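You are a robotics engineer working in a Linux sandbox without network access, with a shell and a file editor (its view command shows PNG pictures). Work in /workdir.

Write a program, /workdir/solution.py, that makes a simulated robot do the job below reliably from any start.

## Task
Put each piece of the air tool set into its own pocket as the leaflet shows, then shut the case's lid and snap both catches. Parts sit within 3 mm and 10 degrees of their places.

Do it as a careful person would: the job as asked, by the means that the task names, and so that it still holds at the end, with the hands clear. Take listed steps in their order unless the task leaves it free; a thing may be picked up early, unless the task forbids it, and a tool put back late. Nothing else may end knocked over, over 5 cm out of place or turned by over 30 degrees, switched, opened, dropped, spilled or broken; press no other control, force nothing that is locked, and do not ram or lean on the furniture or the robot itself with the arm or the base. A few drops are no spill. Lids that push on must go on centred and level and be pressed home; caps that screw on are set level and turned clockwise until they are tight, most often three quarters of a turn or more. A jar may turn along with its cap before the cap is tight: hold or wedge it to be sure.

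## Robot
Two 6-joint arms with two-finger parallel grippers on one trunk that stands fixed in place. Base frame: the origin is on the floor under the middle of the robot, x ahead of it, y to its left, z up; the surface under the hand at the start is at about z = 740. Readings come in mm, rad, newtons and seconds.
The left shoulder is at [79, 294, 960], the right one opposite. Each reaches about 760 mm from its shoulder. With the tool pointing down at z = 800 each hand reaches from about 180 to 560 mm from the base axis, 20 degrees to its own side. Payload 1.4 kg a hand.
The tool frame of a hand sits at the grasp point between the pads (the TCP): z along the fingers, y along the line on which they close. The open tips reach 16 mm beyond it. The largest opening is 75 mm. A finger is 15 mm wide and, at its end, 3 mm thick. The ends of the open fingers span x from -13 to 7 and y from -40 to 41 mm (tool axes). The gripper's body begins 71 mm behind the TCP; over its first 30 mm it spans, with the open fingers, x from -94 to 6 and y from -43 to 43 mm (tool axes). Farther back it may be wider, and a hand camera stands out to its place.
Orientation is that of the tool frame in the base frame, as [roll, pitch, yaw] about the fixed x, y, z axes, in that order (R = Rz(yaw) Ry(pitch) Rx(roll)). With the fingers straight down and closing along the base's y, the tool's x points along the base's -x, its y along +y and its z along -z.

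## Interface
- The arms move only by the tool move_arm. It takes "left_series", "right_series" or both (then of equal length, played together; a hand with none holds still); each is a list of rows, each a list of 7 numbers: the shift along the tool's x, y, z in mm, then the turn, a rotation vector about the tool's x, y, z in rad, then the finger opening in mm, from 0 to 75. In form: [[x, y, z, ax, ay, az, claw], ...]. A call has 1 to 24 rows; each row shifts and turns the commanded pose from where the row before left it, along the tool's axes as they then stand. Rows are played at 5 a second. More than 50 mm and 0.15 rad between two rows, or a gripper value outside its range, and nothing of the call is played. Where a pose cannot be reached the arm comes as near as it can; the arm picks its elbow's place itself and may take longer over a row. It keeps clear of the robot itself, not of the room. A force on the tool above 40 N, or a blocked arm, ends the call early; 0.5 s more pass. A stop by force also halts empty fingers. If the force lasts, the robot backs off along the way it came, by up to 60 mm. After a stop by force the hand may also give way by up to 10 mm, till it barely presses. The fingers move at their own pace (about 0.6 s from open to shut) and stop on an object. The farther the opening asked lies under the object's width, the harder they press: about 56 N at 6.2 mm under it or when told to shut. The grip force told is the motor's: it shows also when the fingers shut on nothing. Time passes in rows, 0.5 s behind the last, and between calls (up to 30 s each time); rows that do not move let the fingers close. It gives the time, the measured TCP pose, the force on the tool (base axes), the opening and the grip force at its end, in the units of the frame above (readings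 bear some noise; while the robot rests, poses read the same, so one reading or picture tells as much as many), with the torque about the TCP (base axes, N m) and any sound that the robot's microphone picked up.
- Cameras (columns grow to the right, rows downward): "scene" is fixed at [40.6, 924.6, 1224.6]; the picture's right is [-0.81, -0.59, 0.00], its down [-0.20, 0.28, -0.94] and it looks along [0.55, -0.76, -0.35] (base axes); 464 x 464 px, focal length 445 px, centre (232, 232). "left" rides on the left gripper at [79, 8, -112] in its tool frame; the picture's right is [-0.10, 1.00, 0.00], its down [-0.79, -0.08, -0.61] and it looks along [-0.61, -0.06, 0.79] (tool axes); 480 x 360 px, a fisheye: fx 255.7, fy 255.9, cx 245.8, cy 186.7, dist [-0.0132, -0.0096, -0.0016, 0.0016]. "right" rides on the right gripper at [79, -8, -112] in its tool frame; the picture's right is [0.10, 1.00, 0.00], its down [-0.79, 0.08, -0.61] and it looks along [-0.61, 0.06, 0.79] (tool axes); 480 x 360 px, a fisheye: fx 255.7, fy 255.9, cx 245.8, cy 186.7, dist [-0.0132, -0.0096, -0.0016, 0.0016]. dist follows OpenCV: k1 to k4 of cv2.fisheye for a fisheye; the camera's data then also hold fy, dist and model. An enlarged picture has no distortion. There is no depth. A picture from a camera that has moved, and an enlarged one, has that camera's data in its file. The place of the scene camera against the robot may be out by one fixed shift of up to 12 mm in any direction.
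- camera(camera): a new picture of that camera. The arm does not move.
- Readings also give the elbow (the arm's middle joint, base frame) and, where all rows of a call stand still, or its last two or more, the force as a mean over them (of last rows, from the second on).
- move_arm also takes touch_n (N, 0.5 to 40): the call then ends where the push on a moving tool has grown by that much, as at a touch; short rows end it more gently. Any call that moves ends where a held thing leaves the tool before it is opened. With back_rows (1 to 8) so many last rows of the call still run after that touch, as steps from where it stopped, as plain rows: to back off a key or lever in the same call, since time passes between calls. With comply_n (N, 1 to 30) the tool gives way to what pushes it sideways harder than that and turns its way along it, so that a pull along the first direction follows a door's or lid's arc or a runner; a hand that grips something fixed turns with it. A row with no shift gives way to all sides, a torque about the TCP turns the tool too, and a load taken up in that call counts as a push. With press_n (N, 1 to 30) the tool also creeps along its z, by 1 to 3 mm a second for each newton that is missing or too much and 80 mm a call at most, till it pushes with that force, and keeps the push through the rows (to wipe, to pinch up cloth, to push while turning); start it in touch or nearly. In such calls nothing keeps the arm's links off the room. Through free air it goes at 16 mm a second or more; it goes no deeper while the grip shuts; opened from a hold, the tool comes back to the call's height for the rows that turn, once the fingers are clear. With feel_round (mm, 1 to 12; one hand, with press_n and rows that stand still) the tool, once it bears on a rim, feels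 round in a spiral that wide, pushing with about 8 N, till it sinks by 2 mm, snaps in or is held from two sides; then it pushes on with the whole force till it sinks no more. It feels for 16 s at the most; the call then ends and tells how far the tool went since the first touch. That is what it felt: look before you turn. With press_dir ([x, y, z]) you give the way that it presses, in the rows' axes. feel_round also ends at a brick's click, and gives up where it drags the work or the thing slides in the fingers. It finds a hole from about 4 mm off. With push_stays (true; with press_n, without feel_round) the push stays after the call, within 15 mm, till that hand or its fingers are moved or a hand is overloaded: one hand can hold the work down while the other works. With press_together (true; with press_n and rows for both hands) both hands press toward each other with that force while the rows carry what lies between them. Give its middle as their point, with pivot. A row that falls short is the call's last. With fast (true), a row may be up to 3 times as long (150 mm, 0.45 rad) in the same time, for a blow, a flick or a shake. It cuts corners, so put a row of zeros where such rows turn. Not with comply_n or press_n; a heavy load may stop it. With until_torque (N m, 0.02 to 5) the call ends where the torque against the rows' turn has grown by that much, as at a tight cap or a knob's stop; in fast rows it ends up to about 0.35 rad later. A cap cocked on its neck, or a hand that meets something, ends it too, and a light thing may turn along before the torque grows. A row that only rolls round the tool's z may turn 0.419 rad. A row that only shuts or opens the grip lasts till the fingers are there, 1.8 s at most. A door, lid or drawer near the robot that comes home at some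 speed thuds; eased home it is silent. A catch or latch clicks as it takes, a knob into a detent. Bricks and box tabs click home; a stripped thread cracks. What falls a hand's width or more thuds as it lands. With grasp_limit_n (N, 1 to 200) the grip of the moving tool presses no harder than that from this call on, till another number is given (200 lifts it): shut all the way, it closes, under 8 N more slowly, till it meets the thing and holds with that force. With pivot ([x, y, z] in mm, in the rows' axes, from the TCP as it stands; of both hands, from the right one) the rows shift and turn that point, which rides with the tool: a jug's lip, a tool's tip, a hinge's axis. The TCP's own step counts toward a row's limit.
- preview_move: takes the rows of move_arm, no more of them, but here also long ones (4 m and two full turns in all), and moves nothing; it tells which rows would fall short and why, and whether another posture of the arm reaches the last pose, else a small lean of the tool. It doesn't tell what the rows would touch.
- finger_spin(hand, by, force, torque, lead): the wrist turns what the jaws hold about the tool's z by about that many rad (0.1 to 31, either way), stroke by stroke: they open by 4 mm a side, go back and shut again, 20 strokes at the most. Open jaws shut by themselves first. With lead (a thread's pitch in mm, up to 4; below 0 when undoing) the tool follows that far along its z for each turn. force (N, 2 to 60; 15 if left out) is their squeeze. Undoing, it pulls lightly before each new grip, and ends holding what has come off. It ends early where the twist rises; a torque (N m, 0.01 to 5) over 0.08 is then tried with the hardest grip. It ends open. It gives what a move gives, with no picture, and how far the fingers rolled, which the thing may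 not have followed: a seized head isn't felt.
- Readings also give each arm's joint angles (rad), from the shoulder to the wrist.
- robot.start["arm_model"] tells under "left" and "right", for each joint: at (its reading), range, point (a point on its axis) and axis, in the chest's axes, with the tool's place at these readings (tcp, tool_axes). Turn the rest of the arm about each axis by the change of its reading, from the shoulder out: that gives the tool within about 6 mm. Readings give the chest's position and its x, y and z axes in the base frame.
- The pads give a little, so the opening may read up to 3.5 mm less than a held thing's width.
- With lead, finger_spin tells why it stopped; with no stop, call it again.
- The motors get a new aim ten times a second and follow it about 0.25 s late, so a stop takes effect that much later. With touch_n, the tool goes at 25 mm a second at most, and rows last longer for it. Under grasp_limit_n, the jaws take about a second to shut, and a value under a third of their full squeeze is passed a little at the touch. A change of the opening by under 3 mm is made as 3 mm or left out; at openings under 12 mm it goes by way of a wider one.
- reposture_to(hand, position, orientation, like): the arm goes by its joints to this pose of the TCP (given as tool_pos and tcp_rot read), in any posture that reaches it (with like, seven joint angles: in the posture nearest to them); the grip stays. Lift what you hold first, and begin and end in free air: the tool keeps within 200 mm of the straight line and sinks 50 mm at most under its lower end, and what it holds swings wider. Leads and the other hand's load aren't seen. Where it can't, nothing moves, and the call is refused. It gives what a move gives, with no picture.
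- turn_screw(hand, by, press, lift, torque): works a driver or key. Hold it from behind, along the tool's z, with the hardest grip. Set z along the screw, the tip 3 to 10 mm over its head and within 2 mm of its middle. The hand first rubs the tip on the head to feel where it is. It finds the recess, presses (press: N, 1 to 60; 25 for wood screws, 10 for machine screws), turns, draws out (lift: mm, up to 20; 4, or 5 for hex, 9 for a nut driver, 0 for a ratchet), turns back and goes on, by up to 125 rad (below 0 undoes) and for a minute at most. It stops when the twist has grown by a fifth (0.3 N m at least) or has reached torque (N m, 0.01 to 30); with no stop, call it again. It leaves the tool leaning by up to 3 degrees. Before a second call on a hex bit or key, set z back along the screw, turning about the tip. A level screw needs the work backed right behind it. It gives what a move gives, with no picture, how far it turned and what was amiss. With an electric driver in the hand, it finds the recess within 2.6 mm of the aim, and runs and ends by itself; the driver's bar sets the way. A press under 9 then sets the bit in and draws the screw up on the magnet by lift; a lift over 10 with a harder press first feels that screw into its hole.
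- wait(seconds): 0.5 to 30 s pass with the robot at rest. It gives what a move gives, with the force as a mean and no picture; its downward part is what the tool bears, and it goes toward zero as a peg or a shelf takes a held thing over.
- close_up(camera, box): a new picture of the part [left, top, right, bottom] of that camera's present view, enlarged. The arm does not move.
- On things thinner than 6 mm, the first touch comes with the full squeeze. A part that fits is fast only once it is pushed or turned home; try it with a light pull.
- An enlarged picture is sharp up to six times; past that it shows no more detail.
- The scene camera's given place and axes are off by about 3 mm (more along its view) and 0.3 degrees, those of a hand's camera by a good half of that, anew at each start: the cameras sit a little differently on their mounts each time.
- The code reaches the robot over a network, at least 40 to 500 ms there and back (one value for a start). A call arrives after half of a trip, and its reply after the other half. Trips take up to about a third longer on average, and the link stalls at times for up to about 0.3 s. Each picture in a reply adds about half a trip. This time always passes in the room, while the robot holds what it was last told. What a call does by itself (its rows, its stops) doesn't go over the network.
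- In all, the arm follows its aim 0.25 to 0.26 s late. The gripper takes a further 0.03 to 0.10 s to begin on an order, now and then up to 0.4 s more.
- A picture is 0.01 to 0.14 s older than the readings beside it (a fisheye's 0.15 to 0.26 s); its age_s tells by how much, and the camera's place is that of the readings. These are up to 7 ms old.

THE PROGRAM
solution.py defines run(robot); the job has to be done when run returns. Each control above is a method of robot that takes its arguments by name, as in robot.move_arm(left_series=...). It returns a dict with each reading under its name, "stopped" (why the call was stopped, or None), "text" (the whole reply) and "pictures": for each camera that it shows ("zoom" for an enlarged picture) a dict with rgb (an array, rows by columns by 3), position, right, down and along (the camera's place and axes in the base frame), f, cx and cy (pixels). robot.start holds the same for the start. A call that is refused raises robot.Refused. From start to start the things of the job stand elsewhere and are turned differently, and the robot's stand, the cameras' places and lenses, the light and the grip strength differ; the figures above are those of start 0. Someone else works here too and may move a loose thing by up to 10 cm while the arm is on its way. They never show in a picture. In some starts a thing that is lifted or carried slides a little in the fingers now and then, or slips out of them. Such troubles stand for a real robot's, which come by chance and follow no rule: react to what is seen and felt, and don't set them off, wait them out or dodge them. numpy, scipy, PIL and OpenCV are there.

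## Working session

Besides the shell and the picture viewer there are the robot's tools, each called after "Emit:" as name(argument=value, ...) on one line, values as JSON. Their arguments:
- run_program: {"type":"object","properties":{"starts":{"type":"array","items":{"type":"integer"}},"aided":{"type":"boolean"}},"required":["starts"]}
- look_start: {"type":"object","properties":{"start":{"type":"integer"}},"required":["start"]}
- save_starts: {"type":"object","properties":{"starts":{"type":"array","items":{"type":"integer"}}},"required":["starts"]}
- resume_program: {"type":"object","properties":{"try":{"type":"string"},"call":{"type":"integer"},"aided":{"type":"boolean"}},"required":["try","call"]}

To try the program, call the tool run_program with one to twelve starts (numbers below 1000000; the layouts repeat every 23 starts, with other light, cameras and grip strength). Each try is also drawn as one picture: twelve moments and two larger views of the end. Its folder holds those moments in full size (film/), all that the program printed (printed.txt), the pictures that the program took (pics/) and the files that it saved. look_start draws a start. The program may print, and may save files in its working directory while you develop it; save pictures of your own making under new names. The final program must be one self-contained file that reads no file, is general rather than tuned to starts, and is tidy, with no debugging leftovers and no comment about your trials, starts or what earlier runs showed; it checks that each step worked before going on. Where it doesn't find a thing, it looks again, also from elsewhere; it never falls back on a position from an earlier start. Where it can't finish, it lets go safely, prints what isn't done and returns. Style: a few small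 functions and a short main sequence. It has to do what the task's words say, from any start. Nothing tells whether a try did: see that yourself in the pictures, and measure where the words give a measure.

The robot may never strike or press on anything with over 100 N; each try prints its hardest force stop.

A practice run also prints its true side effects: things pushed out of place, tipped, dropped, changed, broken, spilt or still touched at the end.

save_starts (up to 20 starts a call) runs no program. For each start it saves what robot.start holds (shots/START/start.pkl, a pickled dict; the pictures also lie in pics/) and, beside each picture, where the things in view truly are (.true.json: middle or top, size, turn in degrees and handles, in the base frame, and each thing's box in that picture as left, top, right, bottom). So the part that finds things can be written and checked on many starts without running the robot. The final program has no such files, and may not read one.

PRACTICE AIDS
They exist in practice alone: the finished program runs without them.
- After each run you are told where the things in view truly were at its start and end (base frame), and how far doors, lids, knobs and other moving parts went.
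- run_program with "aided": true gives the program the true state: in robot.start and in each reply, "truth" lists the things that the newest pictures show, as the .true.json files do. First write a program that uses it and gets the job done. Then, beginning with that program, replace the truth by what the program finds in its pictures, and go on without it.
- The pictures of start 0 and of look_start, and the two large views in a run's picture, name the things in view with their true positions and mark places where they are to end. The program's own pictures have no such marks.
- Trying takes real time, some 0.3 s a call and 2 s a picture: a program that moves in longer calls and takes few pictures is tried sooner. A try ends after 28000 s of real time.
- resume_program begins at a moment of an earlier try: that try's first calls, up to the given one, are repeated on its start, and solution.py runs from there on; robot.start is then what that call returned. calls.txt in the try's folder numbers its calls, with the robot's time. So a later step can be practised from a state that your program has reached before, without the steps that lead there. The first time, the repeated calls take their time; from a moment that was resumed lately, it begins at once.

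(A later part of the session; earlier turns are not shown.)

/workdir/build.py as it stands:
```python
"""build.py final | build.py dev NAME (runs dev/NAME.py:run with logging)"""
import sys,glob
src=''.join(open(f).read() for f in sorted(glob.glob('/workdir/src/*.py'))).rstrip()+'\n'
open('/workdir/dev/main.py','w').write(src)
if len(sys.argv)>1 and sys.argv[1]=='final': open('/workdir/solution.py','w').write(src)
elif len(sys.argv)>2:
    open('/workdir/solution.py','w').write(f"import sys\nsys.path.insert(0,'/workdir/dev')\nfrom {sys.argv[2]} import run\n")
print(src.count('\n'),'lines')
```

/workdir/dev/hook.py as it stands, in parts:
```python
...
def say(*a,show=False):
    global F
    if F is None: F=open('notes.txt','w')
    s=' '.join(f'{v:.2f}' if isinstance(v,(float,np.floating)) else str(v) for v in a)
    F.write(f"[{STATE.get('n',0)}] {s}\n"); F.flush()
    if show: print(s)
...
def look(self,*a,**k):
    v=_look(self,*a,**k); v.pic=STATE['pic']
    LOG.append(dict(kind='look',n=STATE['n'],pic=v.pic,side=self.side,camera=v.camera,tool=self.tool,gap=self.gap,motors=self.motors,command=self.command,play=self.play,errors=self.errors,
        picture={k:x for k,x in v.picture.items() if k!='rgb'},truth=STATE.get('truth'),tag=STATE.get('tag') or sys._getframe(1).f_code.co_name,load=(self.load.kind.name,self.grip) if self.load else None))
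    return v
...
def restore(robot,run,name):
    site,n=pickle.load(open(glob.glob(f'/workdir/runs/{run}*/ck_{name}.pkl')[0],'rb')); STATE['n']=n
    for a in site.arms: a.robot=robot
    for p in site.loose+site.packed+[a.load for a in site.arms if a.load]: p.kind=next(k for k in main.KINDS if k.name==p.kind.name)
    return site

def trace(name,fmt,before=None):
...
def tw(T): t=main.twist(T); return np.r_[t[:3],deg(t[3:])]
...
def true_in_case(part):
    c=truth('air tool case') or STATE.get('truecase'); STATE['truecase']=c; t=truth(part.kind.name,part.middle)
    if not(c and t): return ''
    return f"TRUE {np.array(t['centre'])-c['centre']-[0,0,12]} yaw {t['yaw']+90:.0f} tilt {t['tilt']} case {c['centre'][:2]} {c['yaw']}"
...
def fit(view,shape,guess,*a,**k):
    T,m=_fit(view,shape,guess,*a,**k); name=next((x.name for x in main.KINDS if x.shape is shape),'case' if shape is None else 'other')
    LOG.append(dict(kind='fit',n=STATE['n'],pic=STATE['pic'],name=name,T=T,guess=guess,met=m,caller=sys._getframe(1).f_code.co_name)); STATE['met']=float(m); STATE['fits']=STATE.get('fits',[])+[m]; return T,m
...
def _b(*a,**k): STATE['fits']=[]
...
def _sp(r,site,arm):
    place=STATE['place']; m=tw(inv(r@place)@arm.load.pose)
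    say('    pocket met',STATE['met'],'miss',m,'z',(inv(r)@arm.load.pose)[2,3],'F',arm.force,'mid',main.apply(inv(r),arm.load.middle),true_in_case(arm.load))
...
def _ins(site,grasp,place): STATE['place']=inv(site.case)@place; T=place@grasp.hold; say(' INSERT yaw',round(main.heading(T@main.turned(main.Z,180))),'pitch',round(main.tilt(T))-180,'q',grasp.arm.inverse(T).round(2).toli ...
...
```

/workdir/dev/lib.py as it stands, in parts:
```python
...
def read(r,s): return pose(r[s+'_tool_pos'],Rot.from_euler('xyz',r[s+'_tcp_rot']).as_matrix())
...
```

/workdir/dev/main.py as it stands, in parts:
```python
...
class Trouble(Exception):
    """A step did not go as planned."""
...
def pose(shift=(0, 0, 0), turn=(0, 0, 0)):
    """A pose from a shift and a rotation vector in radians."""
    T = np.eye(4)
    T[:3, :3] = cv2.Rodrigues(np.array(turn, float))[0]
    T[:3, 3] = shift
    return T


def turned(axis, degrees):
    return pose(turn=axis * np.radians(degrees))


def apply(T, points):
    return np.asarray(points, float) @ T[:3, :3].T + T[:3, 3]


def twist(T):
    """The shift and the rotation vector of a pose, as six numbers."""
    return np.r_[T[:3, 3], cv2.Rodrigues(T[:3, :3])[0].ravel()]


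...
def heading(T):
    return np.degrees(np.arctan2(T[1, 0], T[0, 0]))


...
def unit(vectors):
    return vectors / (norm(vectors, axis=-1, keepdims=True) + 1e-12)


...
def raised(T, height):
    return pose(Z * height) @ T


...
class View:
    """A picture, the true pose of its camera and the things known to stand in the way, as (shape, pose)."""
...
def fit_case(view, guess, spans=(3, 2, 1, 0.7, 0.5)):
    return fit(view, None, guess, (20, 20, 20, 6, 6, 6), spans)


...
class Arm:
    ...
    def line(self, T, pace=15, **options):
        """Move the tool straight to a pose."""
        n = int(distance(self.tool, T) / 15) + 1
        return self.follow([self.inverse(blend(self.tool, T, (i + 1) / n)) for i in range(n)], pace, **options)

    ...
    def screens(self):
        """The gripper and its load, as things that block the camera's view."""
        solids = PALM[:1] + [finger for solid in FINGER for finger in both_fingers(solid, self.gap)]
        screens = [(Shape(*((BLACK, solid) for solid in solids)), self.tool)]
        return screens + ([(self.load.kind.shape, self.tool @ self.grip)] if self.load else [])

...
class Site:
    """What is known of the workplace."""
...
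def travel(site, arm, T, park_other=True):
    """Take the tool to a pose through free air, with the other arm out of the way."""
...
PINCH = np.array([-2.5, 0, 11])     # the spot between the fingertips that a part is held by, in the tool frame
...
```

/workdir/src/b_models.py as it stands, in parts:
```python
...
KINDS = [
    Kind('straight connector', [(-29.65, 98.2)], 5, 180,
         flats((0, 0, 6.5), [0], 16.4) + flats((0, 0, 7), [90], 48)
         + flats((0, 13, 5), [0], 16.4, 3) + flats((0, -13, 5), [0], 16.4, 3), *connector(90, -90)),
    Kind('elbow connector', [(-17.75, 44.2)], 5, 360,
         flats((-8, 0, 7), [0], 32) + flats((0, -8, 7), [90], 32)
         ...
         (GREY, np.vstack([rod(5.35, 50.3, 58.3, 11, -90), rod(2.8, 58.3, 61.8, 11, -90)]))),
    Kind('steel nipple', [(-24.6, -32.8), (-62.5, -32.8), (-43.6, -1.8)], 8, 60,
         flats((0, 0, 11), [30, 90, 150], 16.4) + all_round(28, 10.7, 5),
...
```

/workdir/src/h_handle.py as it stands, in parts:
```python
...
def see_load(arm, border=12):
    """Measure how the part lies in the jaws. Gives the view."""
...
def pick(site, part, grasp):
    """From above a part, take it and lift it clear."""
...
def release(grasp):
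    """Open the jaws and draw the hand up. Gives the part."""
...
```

```bash
cd /workdir; cat src/e_plan.py src/f_find.py src/g_grasp.py
```

```text
# ---------------------------------------------------------------- the workplace, and ways through it

@dataclass
class Site:
    """What is known of the workplace."""
    arms: list
    case: np.ndarray = None
    lid: float = LID_OPEN
    holder: Arm = None      # the arm that holds the lid
    loose: list = field(default_factory=list)
    packed: list = field(default_factory=list)

    def other(self, arm):
        return self.arms[arm is self.arms[0]]

    def free_arms(self):
        return [arm for arm in self.arms if arm is not self.holder]

    def counts(self):
        """How many of each kind are still to lie about."""
        taken = [part.kind for part in self.packed + [arm.load for arm in self.arms] if part]
        return {kind: len(kind.seats) - taken.count(kind) for kind in KINDS}

    def boxes(self, arm, skip=()):
        """What the arm has to keep off, as (inverse pose, middle, half size); the table comes first.

        skip may hold parts, 'lid', 'catches' and 'idle arm'.
        """
        boxes = [(pose(), (-999, -999, 0), (1999, 999, TABLE)), (pose(), (-200, -370, 0), (130, 370, 1000)),
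                 (self.case, (-85, -142, -FOAM_HEIGHT), (100, 142, 0))]
        if 'idle arm' not in skip or self.other(arm) is self.holder:
            elbow, wrist, tool = self.other(arm).frames(self.other(arm).q)
            boxes += [(elbow, (-60, -50, -50), (290, 50, 105)), (wrist, (-50, -45, -115), (100, 45, 45)),
                      (tool, (-100, -55, -200), (105, 55, -60)), (tool, (-60, -50, -60), (8, 50, 16))]
        if 'lid' not in skip:
            lid = self.case @ lid_frame(self.lid)
            boxes += [(lid, (-179, -142, 0), (0, 142, 36)), (lid, (-199, -26, 11), (-179, 26, 19))]
        if 'catches' not in skip:
            boxes += [(self.case @ catch, *box) for catch in CATCHES
                      for box in (((-33, -16, 0), (0, 16, 24)), ((-6, -21, -9), (6, 21, 6)))]
        for part in self.loose + self.packed:
            if part not in skip:
                boxes += [(part.pose, *box) for box in part.kind.boxes]
        frames, lows, highs = map(np.array, zip(*boxes))
        return inv(frames), (lows + highs) / 2, (highs - lows) / 2


def gap_to(boxes, points, radii=0):
    """The least distance from balls to boxes; below zero where they overlap."""
    frames, middles, halves = boxes
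    centre = (points.min(0) + points.max(0)) / 2
    rough = np.max(abs(frames[:, :3, :3] @ centre + frames[:, :3, 3] - middles) - halves, 1)
    least, reach = 99.0, np.max(norm(points - centre, axis=1) + radii)
    for i in np.argsort(rough):
        if rough[i] - reach < least:
            out = abs(apply(frames[i], points) - middles[i]) - halves[i]
            least = min(least, np.min(norm(np.maximum(out, 0), axis=1) + np.minimum(out.max(1), 0) - radii))
    return least


def clearance(arm, q, boxes, gap, load=None):
    """Room round the arm and its load (points in the tool frame), with more asked for the bulky links."""
    elbow, wrist, tool = arm.frames(q)
    forearm = apply(elbow, [(x, 0, 60) for x in range(40, 250, 40)])
    room = min(gap_to(boxes, apply(tool, np.vstack(both_fingers(FINGER_SKIN, gap)))), gap_to(boxes, forearm, 48),
               gap_to(boxes, apply(tool, PALM_SKIN), 3), gap_to(boxes, apply(wrist, WRIST_SKIN), 6))
    return room if load is None else min(room, gap_to(boxes, apply(tool, load)))


def stride(a, b):
    return norm((a - b) * LEVER)


def detours(arm, q):
    """Joint angles above and behind a posture."""
    T = arm.forward(q)
    inward = unit((arm.base - T[:3, 3]) * (1, 1, 0))
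    shifts = (40, 0), (90, 0), (30, 60), (90, 70), (170, 40), (160, 150), (60, 170), (240, 110), (230, 250)
    ways = [arm.inverse(pose(Z * up + inward * back) @ T) for up, back in shifts]
    return [np.clip(way, JOINT_RANGE[:, 0] + 0.12, JOINT_RANGE[:, 1] - 0.12) for way in ways]


def route(site, arm, goal, margin=25):
    """The shortest free way to joint angles by way of two detours at most, or None."""
    boxes = site.boxes(arm)
    load = apply(arm.grip, arm.load.kind.skin) if arm.load else None
    room = lambda q: clearance(arm, q, boxes, arm.gap, load)
    stops = [arm.q, goal, *detours(arm, arm.q), *detours(arm, goal)]
    ends = [(q, room(q) - 1) for q in stops[:2]]
    known = {}

    def free(i, j):
        if (i, j) not in known:
            steps = np.linspace(stops[i], stops[j], int(stride(stops[i], stops[j]) / 25) + 3)
            known[i, j] = all(room(q) >= min(margin, *(spare + 0.1 * stride(q, end) for end, spare in ends))
                              for q in steps)
        return known[i, j]

    middles = range(2, len(stops))
    ways = [(0, *via, 1) for count in range(3) for via in itertools.permutations(middles, count)]
    for way in sorted(ways, key=lambda way: sum(stride(stops[i], stops[j]) + 10 for i, j in zip(way, way[1:]))):
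        if all(free(i, j) for i, j in sorted(zip(way, way[1:]), key=lambda leg: known.get(leg, True))):
            return [stops[i] for i in way[1:]]
    return None


def park_pose(arm):
    return hand((190, 500 * arm.sign, 1000), 50 * arm.sign)


def travel(site, arm, T, park_other=True):
    """Take the tool to a pose through free air, with the other arm out of the way."""
    other = site.other(arm)
    if park_other and other is not site.holder and distance(other.tool, park_pose(other)) > 60:
        travel(site, other, park_pose(other), park_other=False)
    path = route(site, arm, arm.inverse(T))
    if path is None:
        raise Trouble(f'no free way for the {arm.side} arm')
    stopped = arm.follow(path, still=1)
    if stopped:
        raise Trouble(f'the {arm.side} arm was stopped: {stopped}')


def viewpoint(arm, point, yaw, pitch, range_):
    """A tool pose from which the camera sees a point at that range, clear of the fingers."""
    T = hand((0, 0, 0), yaw, pitch)
    return pose(point - apply(T, arm.mount[:3, 3] + range_ * unit(np.array([-0.3, 0, 1])))) @ T


def can_stand(site, arm, T, margin=30):
    q = arm.inverse(T)
    return arm.room(q) > 0.06 and clearance(arm, q, site.boxes(arm, ['idle arm']), 75) > margin


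def azimuth(arm, point):
    return np.degrees(np.arctan2(point[1] - arm.base[1], point[0] - arm.base[0]))


# ---------------------------------------------------------------- finding the case and calibrating on it

def search_case(site):
    """Look for the case from where the hands are, then from other places."""
    for spot in (None, (450, 0), (450, 200), (450, -200)):
        for arm in site.arms:
            if spot:
                arm.follow([arm.inverse(hand((300, spot[1] / 2 + 220 * arm.sign, 1040), -25 * arm.sign, -15))])
            view = arm.look()
            rough = spot_case(view, pose((480, 0, TABLE + FOAM_HEIGHT)), (220, 280), range(-24, 25, 4),
                              (0.88, 0.94, 1, 1.06, 1.12))
            case, met = fit_case(view, rough, (12, 8, 5, 3, 2, 1.5, 1))
            if met > 0.7:
                return levelled(case)
    raise Trouble('the case was not found')


def levelled(case):
    return pose((*case[:2, 3], TABLE + FOAM_HEIGHT)) @ turned(Z, heading(case))


def solve_errors(site, sightings):
    """Fit both arms' errors and the case's place to sightings: (arm, its bent angles, its camera in the case)."""
    spread = np.tile(np.r_[np.radians([2] * 6), 1.2, 1.2, 3, np.radians([0.25] * 3)], 2)
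    first = site.case

    def misses(x):
        site.arms[0].errors, site.arms[1].errors = (x[:24] * spread).reshape(2, 12)
        site.case = first @ pose((x[24], x[25], 0), Z * x[26] / 100)
        steps = [twist(inv(arm.forward(bent + arm.errors[:6])) @ site.case @ camera @ inv(arm.mount))
                 for arm, bent, camera in sightings]
        return np.r_[np.ravel(np.array(steps) * (2, 2, 2, 450, 450, 450)), x[:24], x[24:] / 30]

    start = np.r_[np.ravel([arm.errors for arm in site.arms]) / spread, 0, 0, 0]
    misses(least_squares(misses, start, loss='soft_l1', f_scale=2, max_nfev=15).x)


def calibrate(site):
    """Learn where the hands and cameras truly are, from views of the case in many postures."""
    sightings = []
    for arm in site.arms:
        seen = len(sightings)
        for turn, pitch, range_, aside in ((0, -10, 360, 0), (50, -15, 300, 40), (75, 5, 260, -40), (15, -40, 330, -70),
                                           (0, 10, 230, 80), (-45, 0, 250, -50), (-70, -15, 300, 60),
                                           (-20, -35, 250, 0), (25, -15, 210, -60), (0, -25, 440, 0)):
            middle = apply(site.case, (-20, aside * arm.sign, 0))
            stands = (viewpoint(arm, middle, azimuth(arm, middle) + turn * arm.sign * share, pitch - lean, range_)
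                      for share in (1, 0.7, 0.4) for lean in (0, 15, 30))
            T = next((T for T in stands if can_stand(site, arm, T, 45)), None)
            if T is None:
                continue
            travel(site, arm, T)
            view = arm.look(site.case[:3, 3], 165)
            rough = spot_case(view, site.case, (50, 50), (-6, -3, 0, 3, 6), (0.94, 1, 1.06))
            case, met = fit_case(view, rough, (8, 5, 3, 2, 1, 0.7))
            if met > 0.7:
                sightings.append((arm, arm.bent, inv(case) @ view.camera))
                solve_errors(site, sightings)
        if len(sightings) - seen < 4:
            raise Trouble(f'the {arm.side} hand could not be calibrated')
    return sightings


# ---------------------------------------------------------------- finding the parts

def look_at_table(site, arm, point, radius):
    view = arm.look(np.asarray(point, float), radius)
    view.screens.append((TRAY, site.case))
    return view


def note_parts(site, parts):
    """Enter newly seen parts in place of the older entries that they supersede."""
    older = [old for old in site.loose if not any(overlap(old, new) for new in parts)]
    for kind, count in site.counts().items():
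        seen = [part for part in parts if part.kind is kind]
        others = sorted((part for part in older if part.kind is kind),
                        key=lambda old: -min([norm(old.middle - new.middle) for new in seen], default=0))
        older = [part for part in older if part not in others[max(count - len(seen), 0):]]
    site.loose = older + parts


def survey(site, aside=0, fallen=False):
    """Look over the whole table with both hand cameras; aside shifts the places looked from."""
    kinds, found = [kind for kind, count in site.counts().items() if count], []
    for arm in site.arms:
        for x, pitch, range_ in ((300, 0, 390), (505, -15, 400), (710, -30, 430)):
            target = np.array([x, (330 + aside) * arm.sign, TABLE])
            stands = (viewpoint(arm, target, 0, pitch - lean, range_) for lean in (0, 8, 16))
            travel(site, arm, next(T for T in stands if can_stand(site, arm, T)))
            for y in (110, 330, 550):
                centre = np.array([x, y * arm.sign, TABLE + 10])
                found += candidates(look_at_table(site, arm, centre, 160), centre, 165, kinds, fallen)
    site.loose = identify(found, site.counts())


def look_again(site, arm, part):
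    """A close look at a loose part and its neighbours. Gives the part as it now lies, or None."""
    kinds = [kind for kind, count in site.counts().items() if count]
    for radius in (part.kind.radius + 45, 170):
        view = look_at_table(site, arm, part.middle, radius)
        note_parts(site, identify(candidates(view, part.middle, radius, kinds, radius > 150), site.counts()))
        fresh = [p for p in site.loose if p.kind is part.kind and p is not part and norm(p.middle - part.middle) < radius]
        if part not in site.loose and fresh:
            return min(fresh, key=lambda p: norm(p.middle - part.middle))
    site.loose = [p for p in site.loose if p is not part]
    return None


# ---------------------------------------------------------------- planning a grasp

PINCH = np.array([-2.5, 0, 11])     # the spot between the fingertips that a part is held by, in the tool frame
PITCH_COSTS = {0: 0, -15: 0.3, -28: 1, 15: 1.2, -37: 2, -44: 3, 25: 3, -50: 4, -55: 6, -60: 8, -65: 11}
EASY = 9                            # the highest cost of a transfer that is fine enough for a pocket


@dataclass(eq=False)
class Grasp:
    arm: Arm
    hold: np.ndarray    # the tool's pose in the part's frame
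    width: float
    opening: float
    lift: float         # how far above it the fingertips are well clear of the part


def strain(arm, T):
    """How awkward it is for an arm to go down to a pose; infinite where it cannot."""
    q = arm.inverse(T)
    room = arm.room(q)
    if room > 0.03:
        room = min(room, arm.room(arm.inverse(raised(T, 40))))
    if room <= 0.03:
        return np.inf
    return 0.15 / room + 4 * max(0.9 - q[2], 0) + 0.3 * (abs(q[5]) + abs(q[4] - np.pi / 2))


def grasps(arms, part):
    """The (cost, grasp) within reach for a part where it lies, the easiest first."""
    heights, options = apply(part.pose, part.kind.shape.points)[:, 2], []
    for (frame, width, opening, cost), (pitch, extra) in itertools.product(part.kind.grips, PITCH_COSTS.items()):
        jaws = part.pose @ frame
        for flip in (90, -90) if abs(jaws[2, 0]) < 0.5 else ():
            T = hand(jaws[:3, 3], heading(jaws) + flip, pitch) @ pose(-PINCH)
            tips = max(jaws[2, 3], heights.min() + 3)
            T = raised(T, tips - apply(T, FINGER[0])[:, 2].min())
            options += [(cost + extra + 6 * abs(jaws[2, 0]) + strain(arm, T),
                         Grasp(arm, inv(part.pose) @ T, width, opening, heights.max() - tips + 22)) for arm in arms]
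    return sorted((option for option in options if option[0] < np.inf), key=lambda option: option[0])


def can_lower(site, part, grasp, place, margin):
    """Whether the hand is clear of everything on its way down to the part at a place."""
    arm, T, boxes = grasp.arm, place @ grasp.hold, site.boxes(grasp.arm, [part, 'idle arm'])
    return all(clearance(arm, arm.inverse(raised(T, up)), boxes, grasp.opening) > need
               for up, need in ((0, margin), (12, margin + 2), (grasp.lift, margin + 6)))


def can_take(site, part, grasp):
    fingers = apply(grasp.hold, np.vstack(both_fingers(FINGER_SKIN, grasp.opening)))
    return part.kind.shape.apart(fingers) > 2 and can_lower(site, part, grasp, part.pose, 2)


def best_place(site, part, grasp, places, limit=np.inf, suits=lambda place: True):
    """The easiest (cost, place) under the limit at which a grasp can put a part down, or None."""
    options = [(extra + 1.5 * strain(grasp.arm, place @ grasp.hold), place) for extra, place in places]
    options = sorted((option for option in options if option[0] < limit), key=lambda option: option[0])
    return next((o for o in options if can_lower(site, part, grasp, o[1], 0.5) and suits(o[1])), None)


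def best_transfer(site, part, arms, choose, limit=np.inf):
    """The easiest grasp for which choose(grasp, limit) finds a place, or None."""
    best = None
    for cost, grasp in grasps(arms, part):
        option = cost + 0.5 < limit and can_take(site, part, grasp) and choose(grasp, limit - cost)
        if option:
            best, limit = grasp, cost + option[0] - 0.5
    return best


def pocket_places(site, part, grasp):
    """The poses of a part as deep in a free pocket of its kind as the fingers can take it."""
    kind = part.kind
    seat = next(s for s in kind.seats if not any(p.kind is kind and distance(p.seat, s) < 9 for p in site.packed))
    tips = apply(grasp.hold, np.vstack(both_fingers(FINGER[0], grasp.opening)))[:, 2].min()
    seat = raised(site.case @ seat, max(kind.depth + 1 - tips, 0))
    return [(0, seat @ turned(Z, yaw)) for yaw in np.arange(0, 360, kind.period or 20)]


def pocket_chooser(site, part):
    """For best_transfer: puts the part into its pocket."""
    return lambda grasp, limit: best_place(site, part, grasp, pocket_places(site, part, grasp), limit)


def table_places(site, part, arm):
    """The poses of a part on free spots of the table near an arm."""
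    boxes = tuple(column[1:] for column in site.boxes(arm, [part, 'idle arm']))
    spots = [np.array([x, y * arm.sign, TABLE]) for x in range(290, 550, 50) for y in range(30, 520, 60)]
    rooms = [gap_to(boxes, spot[None] + Z * 10, part.kind.radius) for spot in spots]
    costs = [norm(spot - part.middle) / 200 + 60 / room if room > 20 else np.inf for spot, room in zip(spots, rooms)]
    return [(costs[i], pose(spots[i]) @ turned(Z, yaw) @ pose(part.kind.shape.middle * (-1, -1, 0)))
            for i in np.argsort(costs)[:6] if costs[i] < np.inf for yaw in range(0, 360, 30)]


def table_chooser(site, part, fussy=True):
    """For best_transfer: puts the part on the table; if fussy, only where it is easily packed from."""
    places = {arm: table_places(site, part, arm) for arm in site.arms}
    later = replace(site, lid=LID_OPEN, holder=None, loose=[other for other in site.loose if other is not part])
    known = {}

    def suits(place):
        moved = Part(part.kind, place)
        key = (*moved.middle.round(), round(heading(place)) % (part.kind.period or 1))
        if key not in known:
            known[key] = not fussy or best_transfer(later, moved, site.arms, pocket_chooser(later, moved), EASY - 2)
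        return known[key]

    return lambda grasp, limit: best_place(site, part, grasp, places[grasp.arm], limit, suits)
```

```bash
cd /workdir; cat src/h_handle.py src/j_main.py; echo ------; cat dev/hook.py dev/t_a.py dev/t_feel.py dev/t_lid.py dev/offline.py dev/fake.py; cat tmp/m.py
```

```text
# ---------------------------------------------------------------- picking up and putting down

def see_load(arm, border=12):
    """Measure how the part lies in the jaws. Gives the view."""
    part, tool = arm.load, arm.tool
    view = arm.look(apply(tool @ arm.grip, part.kind.shape.middle), part.kind.radius + border)
    bare = View(view.picture, view.camera, view.screens[:1])
    slack, across = (0.7, 3, 3, 2, 0.3, 4 if part.kind.period else 0.1), heading(inv(arm.grip) @ turned(Z, 90))
    turns = [(0, 0, 0)] + [axis * angle for axis in (Y, Z) for angle in (-0.2, 0.2, -0.4, 0.4)]
    best = (None, 0)
    for shift, turn in itertools.product((0 * X, -5 * X, 5 * X, 5 * Z), turns):
        guess = tool @ pose(PINCH + shift, turn) @ pose(-PINCH) @ arm.grip
        found = fit(bare, part.kind.shape, guess, slack, (3, 2, 1.2, 0.8, 0.5), across)
        best = max(best, found, key=lambda entry: entry[1])
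        if best[1] > 0.75:
            break
    if best[1] > 0.5:
        arm.grip = inv(tool) @ best[0]
    part.pose = tool @ arm.grip
    view.screens[1] = (part.kind.shape, part.pose)
    return view


def pick(site, part, grasp):
    """From above a part, take it and lift it clear."""
    arm, T = grasp.arm, part.pose @ grasp.hold
    arm.opening = grasp.opening
    arm.line(raised(T, grasp.lift - 12), 10)
    if arm.line(T, 4, touch_n=18):
        arm.line(raised(T, grasp.lift))
        raise Trouble(f'the fingers met something on their way to the {part.kind.name}')
    arm.jaws(0, grasp_limit_n=40)
    if not -4 < arm.gap - grasp.width < 8:
        arm.jaws(grasp.opening)
        arm.line(raised(T, grasp.lift))
        raise Trouble(f'the jaws missed the {part.kind.name}')
    site.loose.remove(part)
    arm.load, arm.grip = part, pose((inv(arm.tool) @ T)[:3, 3] * (1, 0, 1)) @ inv(grasp.hold)
    arm.line(raised(T, 15), 6, still=1)
    see_load(arm)
    return replace(grasp, hold=inv(arm.grip), width=arm.gap)


def fetch(site, part, grasp, plan):
    """Look at a part from close by and pick it up. plan(part) chooses the grasp anew after each look."""
    for _ in range(3):
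        arm = grasp.arm
        arm.opening = min(grasp.opening + 15, 75)
        travel(site, arm, raised(part.pose @ grasp.hold, grasp.lift))
        part = look_again(site, arm, part)
        grasp = part and plan(part)
        if not grasp:
            raise Trouble('a part does not lie as it was thought to')
        if grasp.arm is arm and stride(arm.q, arm.inverse(raised(part.pose @ grasp.hold, grasp.lift))) < 40:
            return pick(site, part, grasp)
    raise Trouble(f'the {part.kind.name} keeps moving')


def release(grasp):
    """Open the jaws and draw the hand up. Gives the part."""
    arm = grasp.arm
    arm.jaws(min(grasp.width + 9, grasp.opening))
    part, arm.load = arm.load, None
    arm.line(raised(arm.tool, grasp.lift + 5), 8, still=1)
    return part


def set_down(site, grasp, place):
    """Stand the load on the table."""
    arm = grasp.arm
    travel(site, arm, raised(place @ grasp.hold, 20))
    see_load(arm)
    arm.line(raised(place @ inv(arm.grip), -1), 3, still=1)
    arm.load.pose = place
    site.loose.append(release(grasp))


def sight_pocket(site, arm):
    """See the load and the case in one picture. Gives the case's pose as the arm has to aim at it."""
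    view = see_load(arm, 50)
    view.screens += [(part.kind.shape, part.pose) for part in site.packed]
    case, met = fit_case(view, site.case, (5, 3, 2, 1, 0.7, 0.5))
    if met < 0.6:
        raise Trouble('the case is not where it was')
    return case


def insert(site, grasp, place):
    """Set the load into its pocket, mending after each miss what the joints' friction adds to the aim."""
    arm, place, bias = grasp.arm, inv(site.case) @ place, np.zeros(6)
    travel(site, arm, raised(site.case @ place @ grasp.hold, 18 - place[2, 3]))
    case = sight_pocket(site, arm)
    for _ in range(8):
        aim = case @ place @ pose(bias[:3], bias[3:]) @ inv(arm.grip)
        arm.line(raised(aim, 10 - place[2, 3]), 4)
        arm.line(aim, 2, still=1)
        case = sight_pocket(site, arm)
        miss = twist(inv(case @ place) @ arm.load.pose)
        if apply(inv(case) @ arm.load.pose, (0, 0, 0))[2] < -2.5:
            break
        bias -= 0.7 * miss * (1, 1, 0, 0, 0, 1)
        arm.line(raised(arm.tool, 16), 6)
    else:
        raise Trouble(f'the {arm.load.kind.name} does not go into its pocket')
    part = release(grasp)
    part.seat = raised(place, -part.kind.depth - place[2, 3])
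    part.pose = site.case @ part.seat
    site.packed.append(part)

# ---------------------------------------------------------------- the job

def pocket_plan(site, limit=EASY):
    return lambda part: best_transfer(site, part, site.free_arms(), pocket_chooser(site, part), limit)


def table_plan(site, fussy):
    return lambda part: best_transfer(site, part, site.free_arms(), table_chooser(site, part, fussy))


def put_away(site, grasp, for_pocket):
    """Put the load into its pocket if that is wanted and can be done, else on the table."""
    part = grasp.arm.load
    option = for_pocket and pocket_chooser(site, part)(grasp, np.inf)
    if option:
        return insert(site, grasp, option[1])
    option = table_chooser(site, part)(grasp, np.inf) or table_chooser(site, part, False)(grasp, np.inf)
    set_down(site, grasp, option[1])


def advance(site, kind):
    """Bring a part of the kind into its pocket, or one step nearer to it."""
    parts = [part for part in site.loose if part.kind is kind]
    for plan, for_pocket in ((pocket_plan(site), True), (table_plan(site, True), False), (table_plan(site, False), False)):
        for part in parts:
            grasp = plan(part)
            if grasp:
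                return put_away(site, fetch(site, part, grasp, pocket_plan(site, EASY + 3) if for_pocket else plan), for_pocket)
    raise Trouble(f'no way to get at the {kind.name}')
------
"""dev-only logging round main"""
import sys,pickle,time,traceback; sys.path.insert(0,'/workdir/dev')
import numpy as np, main
from numpy.linalg import inv,norm
np.set_printoptions(precision=1,suppress=True,linewidth=200)
LOG=[]; F=None; STATE={}
def say(*a,show=False):
    global F
    if F is None: F=open('notes.txt','w')
    s=' '.join(f'{v:.2f}' if isinstance(v,(float,np.floating)) else str(v) for v in a)
    F.write(f"[{STATE.get('n',0)}] {s}\n"); F.flush()
    if show: print(s)
class Spy:
    def __init__(s,robot): s._r=robot; s.start=robot.start; s.Refused=robot.Refused; STATE.update(n=0,pic=0,last=robot.start); LOG.append(dict(kind='start',start=robot.start))
    def __getattr__(s,name):
        f=getattr(s._r,name)
        def g(**kw):
            r=f(**kw); STATE['n']+=1
            if r.get('pictures'): STATE['pic']+=1
            if name in('move_arm','reposture_to','wait'):
                STATE['last']=r
                LOG.append(dict(kind='move',n=STATE['n'],kw=kw,r={k:v for k,v in r.items() if k!='pictures'}))
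                extra=[l for l in r['text'].split('\n') if not l.startswith(('time','left_','right_','chest','left joints','right joints'))]
                if extra or r['stopped']: say('   reply:',r['stopped'],extra)
            if r.get('truth'): STATE['truth']=r['truth']
            return r
        return g
_look=main.Arm.look
def look(self,*a,**k):
    v=_look(self,*a,**k); v.pic=STATE['pic']
    LOG.append(dict(kind='look',n=STATE['n'],pic=v.pic,side=self.side,camera=v.camera,tool=self.tool,gap=self.gap,motors=self.motors,command=self.command,play=self.play,errors=self.errors,
        picture={k:x for k,x in v.picture.items() if k!='rgb'},truth=STATE.get('truth'),tag=STATE.get('tag') or sys._getframe(1).f_code.co_name,load=(self.load.kind.name,self.grip) if self.load else None))
    return v
main.Arm.look=look
def scene(robot,box=None):
    r=robot.camera(camera='scene') if box is None else robot.close_up(camera='scene',box=box)
    return r['pictures']['scene' if box is None else 'zoom']
def scene_at(robot,point,radius):
    if 'scene' not in STATE: STATE['scene']=robot.start.get('pictures',{}).get('scene') or scene(robot)
    p=STATE['scene']; v=main.View(p,main.camera_pose(p)); c=v.project(np.array(point,float)); h=max(20,p['f']*radius/np.linalg.norm(point-v.eye))
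    c=np.clip(c,h,464-h); return scene(robot,[int(x) for x in np.r_[c-h,c+h]])
def wrap(fn):
    def run(robot):
        t=time.time()
        try: fn(Spy(robot))
        except Exception: s=traceback.format_exc(); say(s); print(s[-900:])
        finally:
            pickle.dump(LOG,open('log.pkl','wb')); say('real',time.time()-t,'cpu',time.process_time(),'calls',STATE['n'],'pics',STATE['pic'],show=True)
    return run

import copy,os,glob
def checkpoint(site,name):
    robots=[a.robot for a in site.arms]
    for a in site.arms: a.robot=None
    pickle.dump((site,STATE['n']),open(f'ck_{name}.pkl','wb'))
    for a,r in zip(site.arms,robots): a.robot=r
    say('checkpoint',name,STATE['n'])
def restore(robot,run,name):
    site,n=pickle.load(open(glob.glob(f'/workdir/runs/{run}*/ck_{name}.pkl')[0],'rb')); STATE['n']=n
    for a in site.arms: a.robot=robot
    for p in site.loose+site.packed+[a.load for a in site.arms if a.load]: p.kind=next(k for k in main.KINDS if k.name==p.kind.name)
    return site

def trace(name,fmt,before=None):
    if not hasattr(main,name): return
    f=getattr(main,name)
    def g(*a,**k):
        if before: before(*a,**k)
        r=f(*a,**k)
        if fmt: fmt(r,*a,**k)
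        return r
    setattr(main,name,g)
deg=np.degrees
def tw(T): t=main.twist(T); return np.r_[t[:3],deg(t[3:])]
def truth(name,near=None):
    ts=[t for t in STATE.get('truth') or [] if name in t['name']]
    return min(ts,key=lambda t:0 if near is None else norm(np.array(t['centre'])-near)) if ts else None
def true_in_case(part):
    c=truth('air tool case') or STATE.get('truecase'); STATE['truecase']=c; t=truth(part.kind.name,part.middle)
    if not(c and t): return ''
    return f"TRUE {np.array(t['centre'])-c['centre']-[0,0,12]} yaw {t['yaw']+90:.0f} tilt {t['tilt']} case {c['centre'][:2]} {c['yaw']}"
_fit=main.fit
def fit(view,shape,guess,*a,**k):
    T,m=_fit(view,shape,guess,*a,**k); name=next((x.name for x in main.KINDS if x.shape is shape),'case' if shape is None else 'other')
    LOG.append(dict(kind='fit',n=STATE['n'],pic=STATE['pic'],name=name,T=T,guess=guess,met=m,caller=sys._getframe(1).f_code.co_name)); STATE['met']=float(m); STATE['fits']=STATE.get('fits',[])+[m]; return T,m
main.fit=fit
def _b(*a,**k): STATE['fits']=[]
trace('see_load',lambda r,arm,*a,**k: say('  load pic',STATE['pic'],'met',float(max(STATE['fits'])),'n',len(STATE['fits']),'gap',arm.gap,'grip',tw(arm.grip@STATE.get('hold',np.eye(4)))),_b)
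def _sp(r,site,arm):
    place=STATE['place']; m=tw(inv(r@place)@arm.load.pose)
    say('    pocket met',STATE['met'],'miss',m,'z',(inv(r)@arm.load.pose)[2,3],'F',arm.force,'mid',main.apply(inv(r),arm.load.middle),true_in_case(arm.load))
trace('sight_pocket',_sp)
def _ins(site,grasp,place): STATE['place']=inv(site.case)@place; T=place@grasp.hold; say(' INSERT yaw',round(main.heading(T@main.turned(main.Z,180))),'pitch',round(main.tilt(T))-180,'q',grasp.arm.inverse(T).round(2).tolist(),'z',STATE['place'][2,3])
trace('insert',None,_ins)
trace('set_down',None,lambda site,grasp,place: say(' SET DOWN',place[:2,3],main.heading(place)))
def _pick(site,part,grasp):
    STATE['hold']=grasp.hold; T=part.pose@grasp.hold
    say('PICK',part.kind.name,grasp.arm.side,part.middle,'z0',part.pose[2,3]-740,'yaw',round(main.heading(T@main.turned(main.Z,180))),'pitch',round(main.tilt(T))-180,'w',grasp.width,'t',STATE['last'].get('time'))
trace('pick',None,_pick)
trace('look_again',lambda r,site,arm,part: say('  again pic',STATE['pic'],part.kind.name,r and (r.middle-part.middle,round(main.heading(r.pose)-main.heading(part.pose)))))
from hook import *
from main import *
@wrap
def run(robot):
    site=Site([Arm(robot,s) for s in('left','right')])
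    site.case=search_case(site)
    calibrate(site); survey(site); say([(p.kind.name[:6],p.middle[:2].round().tolist()) for p in site.loose]); checkpoint(site,'cal')
    for kind in KINDS:
        for _ in range(8):
            if not site.counts()[kind]: break
            try:
                n=len(site.packed); main.advance(site,kind)
                if len(site.packed)>n:
                    part=site.packed[-1]; arm=min(site.arms,key=lambda a:norm(a.tool[:3,3]-part.middle))
                    arm.jaws(75); v=arm.look(part.middle,kind.radius+45)
                    v.screens+=[(p.kind.shape,p.pose) for p in site.packed[:-1]]; w=View(v.picture,v.camera,v.screens+[(kind.shape,part.pose)]); C,m2=fit_case(w,site.case)
                    v.screens.append((TRAY,C)); T,m=main.fit(v,kind.shape,C@part.seat,(3,3,5,5,5,5))
                    say('  SEAT pic',STATE['pic'],float(m),float(m2),tw(inv(C@part.seat)@T),'mid',apply(part.seat,kind.shape.middle),true_in_case(part)); checkpoint(site,str(n+1))
            except Trouble as e:
                say('TROUBLE',e,show=True)
                if any(a.load for a in site.arms): return
    checkpoint(site,'end')
from hook import *
from main import *
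def trial(site,grasp,place):
    arm=grasp.arm; robot=arm.robot; place=inv(site.case)@place; STATE['place']=place
    travel(site,arm,raised(site.case@place@grasp.hold,18-place[2,3])); case=main.sight_pocket(site,arm)
    # contact on plain foam gives the depth bias
    aim=case@pose((12,12,-place[2,3]))@place@inv(arm.grip); arm.line(raised(aim,10),5); arm.line(raised(aim,-6),2,still=1)
    case=main.sight_pocket(site,arm); eye=(arm.tool@arm.mount)[:3,3]; foot=arm.load.pose[:3,3]; z=(inv(case)@arm.load.pose)[2,3]
    fix=inv(arm.tool)[:3,:3]@((eye-foot)*-z/(eye-foot)[2]); say('fix',fix); arm.line(raised(arm.tool,18),6)
    grip=pose(fix)@arm.grip
    for i in range(24):
        mode=i%3
        aim=case@place@pose(Z*-place[2,3])@inv(grip)
        arm.line(raised(aim,12),5)
        if mode==0: arm.line(raised(aim,-11),2,still=1)
        else:
            arm.line(raised(aim,-3),2)
            R=(0,4,7)[mode]; n=24
            path=[arm.inverse(pose((r*np.cos(a),r*np.sin(a),-3-8*k/n))@aim) for k in range(1,n+1) for a in [k*np.pi/4] for r in [R*np.sin(np.pi*k/n)**.6]]
            arm.run([arm.motors_for(q) for q in path],still=1)
        g=arm.grip; case=main.sight_pocket(site,arm); P=inv(case)@arm.tool@grip
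        say('RES',mode,(P[:3,3]-place[:3,3]*(1,1,0)),'tilt',tilt(P),'slid',tw(inv(grip)@pose(fix)@arm.grip),arm.force,true_in_case(arm.load)[:42])
        arm.line(raised(aim,20),6)
    aim=case@place@inv(grip); arm.line(raised(aim,12),5); arm.line(raised(aim,-5),2,still=1)
main.insert=trial
@wrap
def run(robot):
    site=restore(robot,'015','cal')
    main.advance(site,KINDS[5])
from hook import *
from main import *
def tab(site,angle,pitch,back=0):
    p=apply(site.case@lid_frame(angle),(-190,0,15))
    return hand(p,heading(site.case),pitch)@pose((1,0,-11-back))
@wrap
def run(robot):
    site=restore(robot,'010_start0','lid70'); arm=site.arms[0]
    c=site.case[:3,3]+[0,0,50]
    for a0,a1 in((70,45),(45,22),(22,8),(8,-1)):
        arm.follow([arm.inverse(tab(site,a,np.interp(a,(0,70),(-50,-70)))) for a in np.linspace(a0,a1,5)[1:]],10); say(a1,arm.gap,arm.force,show=True)
        arm.look(arm.tool[:3,3],60)
        arm.jaws(70); robot.wait(seconds=2);  scene_at(robot,c,160)
        arm.jaws(0,grasp_limit_n=10); say('gap',arm.gap,show=True)
    checkpoint(site,'shut')
import sys,pickle,time; sys.path[:0]=['/workdir/dev','/workdir/tmp']
import os; os.chdir('/workdir')
from main import *; import main
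from lay import things
np.set_printoptions(precision=1,suppress=True,linewidth=200)
class R: pass
def kind_of(name): return next(k for k in KINDS if k.name in name)
def make(s):
    r=R(); r.start=pickle.load(open(f'/workdir/shots/{s}/start.pkl','rb'))
    site=Site([Arm(r,x) for x in('left','right')]); th=things(s)
    c=[t for t in th if t['name']=='air tool case'][0]['centre'] if s!=13 else (552,0)
    site.case=pose((c[0]-1,c[1],764))
    for t in th:
        if 'yaw' in t and 'case' not in t['name']:
            k=kind_of(t['name']); T=turned(Z,t['yaw']+(90 if k.period!=60 else 30))
            T[:3,3]=np.r_[t['centre'][:2],740]-apply(T,k.shape.middle)*(1,1,0); site.loose.append(Part(k,T))
    for a in site.arms: a.motors=a.inverse(park_pose(a))
    return site
"""offline: run the planning logic with a perfect robot"""
from offline import *
OUT=[]
def run_(self,commands,still=0,**o):
    if commands: self.motors=self.command=commands[-1]; self.play=np.zeros(6)
    self.gap=max(self.opening,getattr(self,'w',0)) if self.opening==0 else self.opening
Arm.run=run_
main.see_load=lambda arm,b=0: setattr(arm.load,'pose',arm.tool@arm.grip)
main.look_again=lambda site,arm,part: part
def sp(site,arm): main.see_load(arm); return site.case
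main.sight_pocket=sp
def follow(self,path,pace=35,**o):
    assert self.room(path[-1])>-0.02,(self.side,path[-1])
    self.run([self.motors_for(path[-1])])
    for _ in range(3): self.motors=self.motors+path[-1]-self.q
Arm.follow=follow
_pick=main.pick
def pick(site,part,g): g.arm.w=g.width; OUT.append(f'{part.kind.name[:3]}:{g.arm.side[0]}{round(tilt(part.pose@g.hold))-180}'); return _pick(site,part,g)
main.pick=pick
_sd=main.set_down
def sd(site,g,place): OUT[-1]+=f'>({place[0,3]:.0f},{place[1,3]:.0f})'; return _sd(site,g,place)
main.set_down=sd
if __name__=='__main__':
  for s in map(int,sys.argv[1:]):
    site=make(s); OUT.clear(); t=time.time()
    for kind in KINDS:
        for _ in range(8):
            if not site.counts()[kind]: break
            try: main.advance(site,kind)
            except Trouble as e: OUT.append(f'!!{e}'); break
        if any(a.load for a in site.arms): break
    print(s,round(time.time()-t),*OUT,flush=True)
"""m.py run ncols scale first [last] : montage of the run's pictures (negative = from the end)"""
import sys,glob,cv2,os; sys.path.insert(0,'/workdir/tmp')
from show import montage
run=glob.glob(f'/workdir/runs/{sys.argv[1]}*')[0]
fs=sorted(f for f in glob.glob(run+'/pics/*.png') if not os.path.basename(f).startswith('000'))
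a=int(sys.argv[4]); fs=fs[a:int(sys.argv[5])] if len(sys.argv)>5 else fs[a:]
montage([cv2.imread(f)[...,::-1] for f in fs],int(sys.argv[2]),float(sys.argv[3]),labels=[os.path.basename(f)[:-4] for f in fs])
```

View /workdir/start0/pics/000_scene.png

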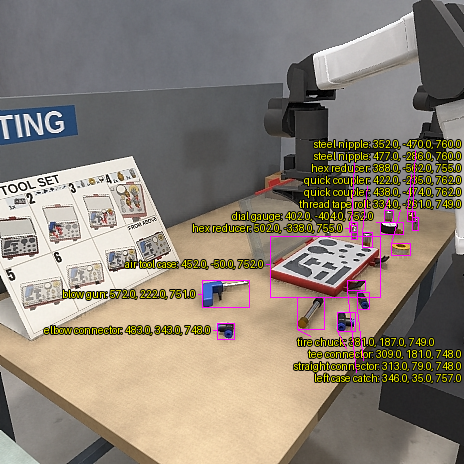

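```bash
cd /workdir; python3 - <<'E'
import re
s=open('src/h_handle.py').read()
a=s.index('def see_load'); b=s.index('def pick(')
s=s[:a]+'''def see_load(arm, border=12, noise=1.0):
    """Measure how the part lies in the jaws; a shift in the picture of less than noise is ignored. Gives the view."""
    part, tool = arm.load, arm.tool
    view = arm.look(apply(tool @ arm.grip, part.kind.shape.middle), part.kind.radius + border)
    bare = View(view.picture, view.camera, view.screens[:1])
    slack, across = (0.7, 3, 3, 2, 0.3, 4 if part.kind.period else 0.1), heading(inv(arm.grip) @ turned(Z, 90))
    turns = [(0, 0, 0)] + [axis * angle for axis in (Y, Z) for angle in (-0.2, 0.2, -0.4, 0.4)]
    best = (None, 0)
    for shift, turn in itertools.product((0 * X, -5 * X, 5 * X, 5 * Z), turns):
        guess = tool @ pose(PINCH + shift, turn) @ pose(-PINCH) @ arm.grip
        found = fit(bare, part.kind.shape, guess, slack, (3, 2, 1.2, 0.8, 0.5), across)
        best = max(best, found, key=lambda entry: entry[1])
        if best[1] > 0.75:
            break
    if best[1] > 0.5:
        old, new = (apply(T, part.kind.skin) - view.eye for T in (tool @ arm.grip, best[0]))
        if np.mean(norm(np.cross(unit(old), new), axis=1)) > noise:
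            arm.grip = inv(tool) @ best[0]
    part.pose = tool @ arm.grip
    view.screens[1] = (part.kind.shape, part.pose)
    return view


'''+s[b:]
s=s.replace("    see_load(arm)\n    return replace","    see_load(arm, noise=0)\n    return replace")
a=s.index('def sight_pocket')
s=s[:a]+'''def sight_case(site, view):
    """The case's pose as the arm that took the picture has to aim at it."""
    view.screens += [(part.kind.shape, part.pose) for part in site.packed]
    case, met = fit_case(view, site.case, (5, 3, 2, 1, 0.7, 0.5))
    if met < 0.6:
        raise Trouble('the case is not where it was')
    return case


def insert(site, grasp, place):
    """Set the load into its pocket. Each miss tells how far the joints' friction and the eye for depth mislead."""
    arm, kind, place, bias = grasp.arm, grasp.arm.load.kind, inv(site.case) @ place, np.zeros(6)
    travel(site, arm, raised(site.case @ place @ grasp.hold, 18 - place[2, 3]))
    for attempt in range(14):
        aim = sight_case(site, see_load(arm, 50)) @ place @ pose(bias[:3], bias[3:]) @ inv(arm.grip)
        arm.line(raised(aim, 10 - place[2, 3]), 4)
        arm.line(raised(aim, -4), 2, still=1)
        view = arm.look(apply(site.case @ place, kind.shape.middle), kind.radius + 50)
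        case = sight_case(site, view)
        foot = arm.tool @ arm.grip
        height = (inv(case) @ foot)[2, 3]
        if height < 0.55 * place[2, 3]:
            break
        ray = view.eye - foot[:3, 3]
        arm.grip = inv(arm.tool) @ pose(ray * -0.7 * height / ray[2]) @ foot
        bias -= 0.4 * twist(inv(case @ place) @ arm.tool @ arm.grip) * (1, 1, 0, 0, 0, 1)
        arm.line(raised(arm.tool, 18), 6, still=1)
    else:
        raise Trouble(f'the {kind.name} does not go into its pocket')
    part = release(grasp)
    part.seat = raised(place, -kind.depth - place[2, 3])
    part.pose = site.case @ part.seat
    site.packed.append(part)
'''
open('src/h_handle.py','w').write(s)
s=open('src/b_models.py').read()
s=s.replace("(-43.6, -1.8)], 8, 60","(-43.6, -1.8)], 10, 60")
open('src/b_models.py','w').write(s)
s=open('dev/hook.py').read()
a=s.index('def _sp(r'); b=s.index('def _ins(')
s=s[:a]+'''def _sp(r,site,view):
    arm=next((a for a in site.arms if a.load),None)
    if not arm or 'place' not in STATE: return
    place=STATE['place']; P=inv(r)@arm.tool@arm.grip; m=tw(inv(place)@P)
    say('    case met',STATE['met'],'miss',m,'z',P[2,3],'znom',(inv(r)@arm.tool@STATE['nom'])[2,3],'mid',main.apply(P,arm.load.kind.shape.middle),true_in_case(arm.load)[:48])
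trace('sight_case',_sp)
'''+s[b:]
s=s.replace("def _b(*a,**k): STATE['fits']=[]","def _b(arm,*a,**k):\n    STATE['fits']=[]\n    if k.get('noise')==0: STATE['nom']=arm.grip")
open('dev/hook.py','w').write(s)
s=open('dev/t_a.py').read()
a=s.index("    site=Site("); b=s.index("    for kind in KINDS")
s=s[:a]+"    site=restore(robot,'015','cal')\n"+s[b:]
open('dev/t_a.py','w').write(s)
E
python3 build.py dev t_a
```

```text
1218 lines
```

Emit:
resume_program(try="015_start0", call=67, aided=true)

```text
start 0: the program ran to its end; ended at 583 s after 259 calls; force stops 0; side effects: none; picture: runs/018_start0/film.png
truly, at the start (base frame, mm): blow gun middle [572.0, 222.0, 751.0], turned -126.0 degrees; dial gauge middle [402.0, -404.0, 752.0], turned -106.0 degrees; thread tape roll middle [334.0, -261.0, 749.0], turned 45.0 degrees; tire chuck middle [381.0, 187.0, 749.0], turned -83.0 degrees; quick coupler middle [438.0, -474.0, 762.0], turned -139.0 degrees; hex reducer middle [502.0, -338.0, 755.0], turned -112.0 degrees; quick coupler middle [422.0, -235.0, 762.0], turned 79.0 degrees; hex reducer middle [388.0, -562.0, 755.0], turned -29.0 degrees; steel nipple middle [533.0, -224.0, 760.0], turned 174.0 degrees; steel nipple middle [477.0, -286.0, 760.0], turned 15.0 degrees; steel nipple middle [352.0, -470.0, 760.0], turned -169.0 degrees; tee connector middle [309.0, 181.0, 748.0], turned -68.0 degrees; elbow connector middle [483.0, 343.0, 748.0], turned 121.0 degrees; straight connector middle [313.0, 79.0, 748.0], turned 123.0 degrees; left case catch middle [346.0, 35.0, 757.0], turned to 60.0 degrees (shut 0.0, open 60.0); air tool case middle [452.0, -50.0, 752.0], turned -90.0 degrees
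truly, at the end (base frame, mm): blow gun middle [484.0, 14.0, 766.0], turned -90.0 degrees; dial gauge middle [489.0, -87.0, 766.0], turned -90.0 degrees; thread tape roll middle [501.0, -151.0, 767.0], turned 149.0 degrees; tire chuck middle [381.0, 187.0, 749.0], turned -83.0 degrees; quick coupler middle [442.0, -161.0, 770.0], turned -119.0 degrees; hex reducer middle [444.0, -122.0, 772.0], turned -91.0 degrees; quick coupler middle [396.0, -162.0, 770.0], turned 80.0 degrees; hex reducer middle [396.0, -123.0, 772.0], turned 30.0 degrees; steel nipple middle [410.0, -53.0, 774.0], turned 91.0 degrees; steel nipple middle [392.0, -84.0, 774.0], turned -90.0 degrees; tee connector middle [473.0, -9.0, 767.0], turned -90.0 degrees; elbow connector middle [431.0, -13.0, 767.0], turned -90.0 degrees; straight connector middle [425.0, 48.0, 767.0], turned 90.0 degrees; right case catch middle [346.0, -135.0, 757.0], turned to 60.0 degrees (shut 0.0, open 60.0); air tool case middle [451.0, -50.0, 752.0], turned -90.0 degrees; left case catch middle [346.0, 35.0, 757.0], turned to 60.0 degrees (shut 0.0, open 60.0)
truly, parts that move: left case catch turns from 0 (shut) to 60 (open) degrees: 60 at the start, 60 to 60 on the way, 60 at the end; clear case lid turns from 0 (shut) to 108 (open) degrees: 108 at the start, 108 to 108 on the way, 108 at the end; right case catch turns from 0 (shut) to 60 (open) degrees: 60 at the start, 60 to 60 on the way, 60 at the end
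TROUBLE a part does not lie as it was thought to
TROUBLE no way to get at the tire chuck
TROUBLE no way to get at the tire chuck
TROUBLE no way to get at the tire chuck
TROUBLE no way to get at the tire chuck
TROUBLE no way to get at the tire chuck
TROUBLE no way to get at the tire chuck
TROUBLE no way to get at the tire chuck
real 230.01 cpu 39.84 calls 326 pics 85
```

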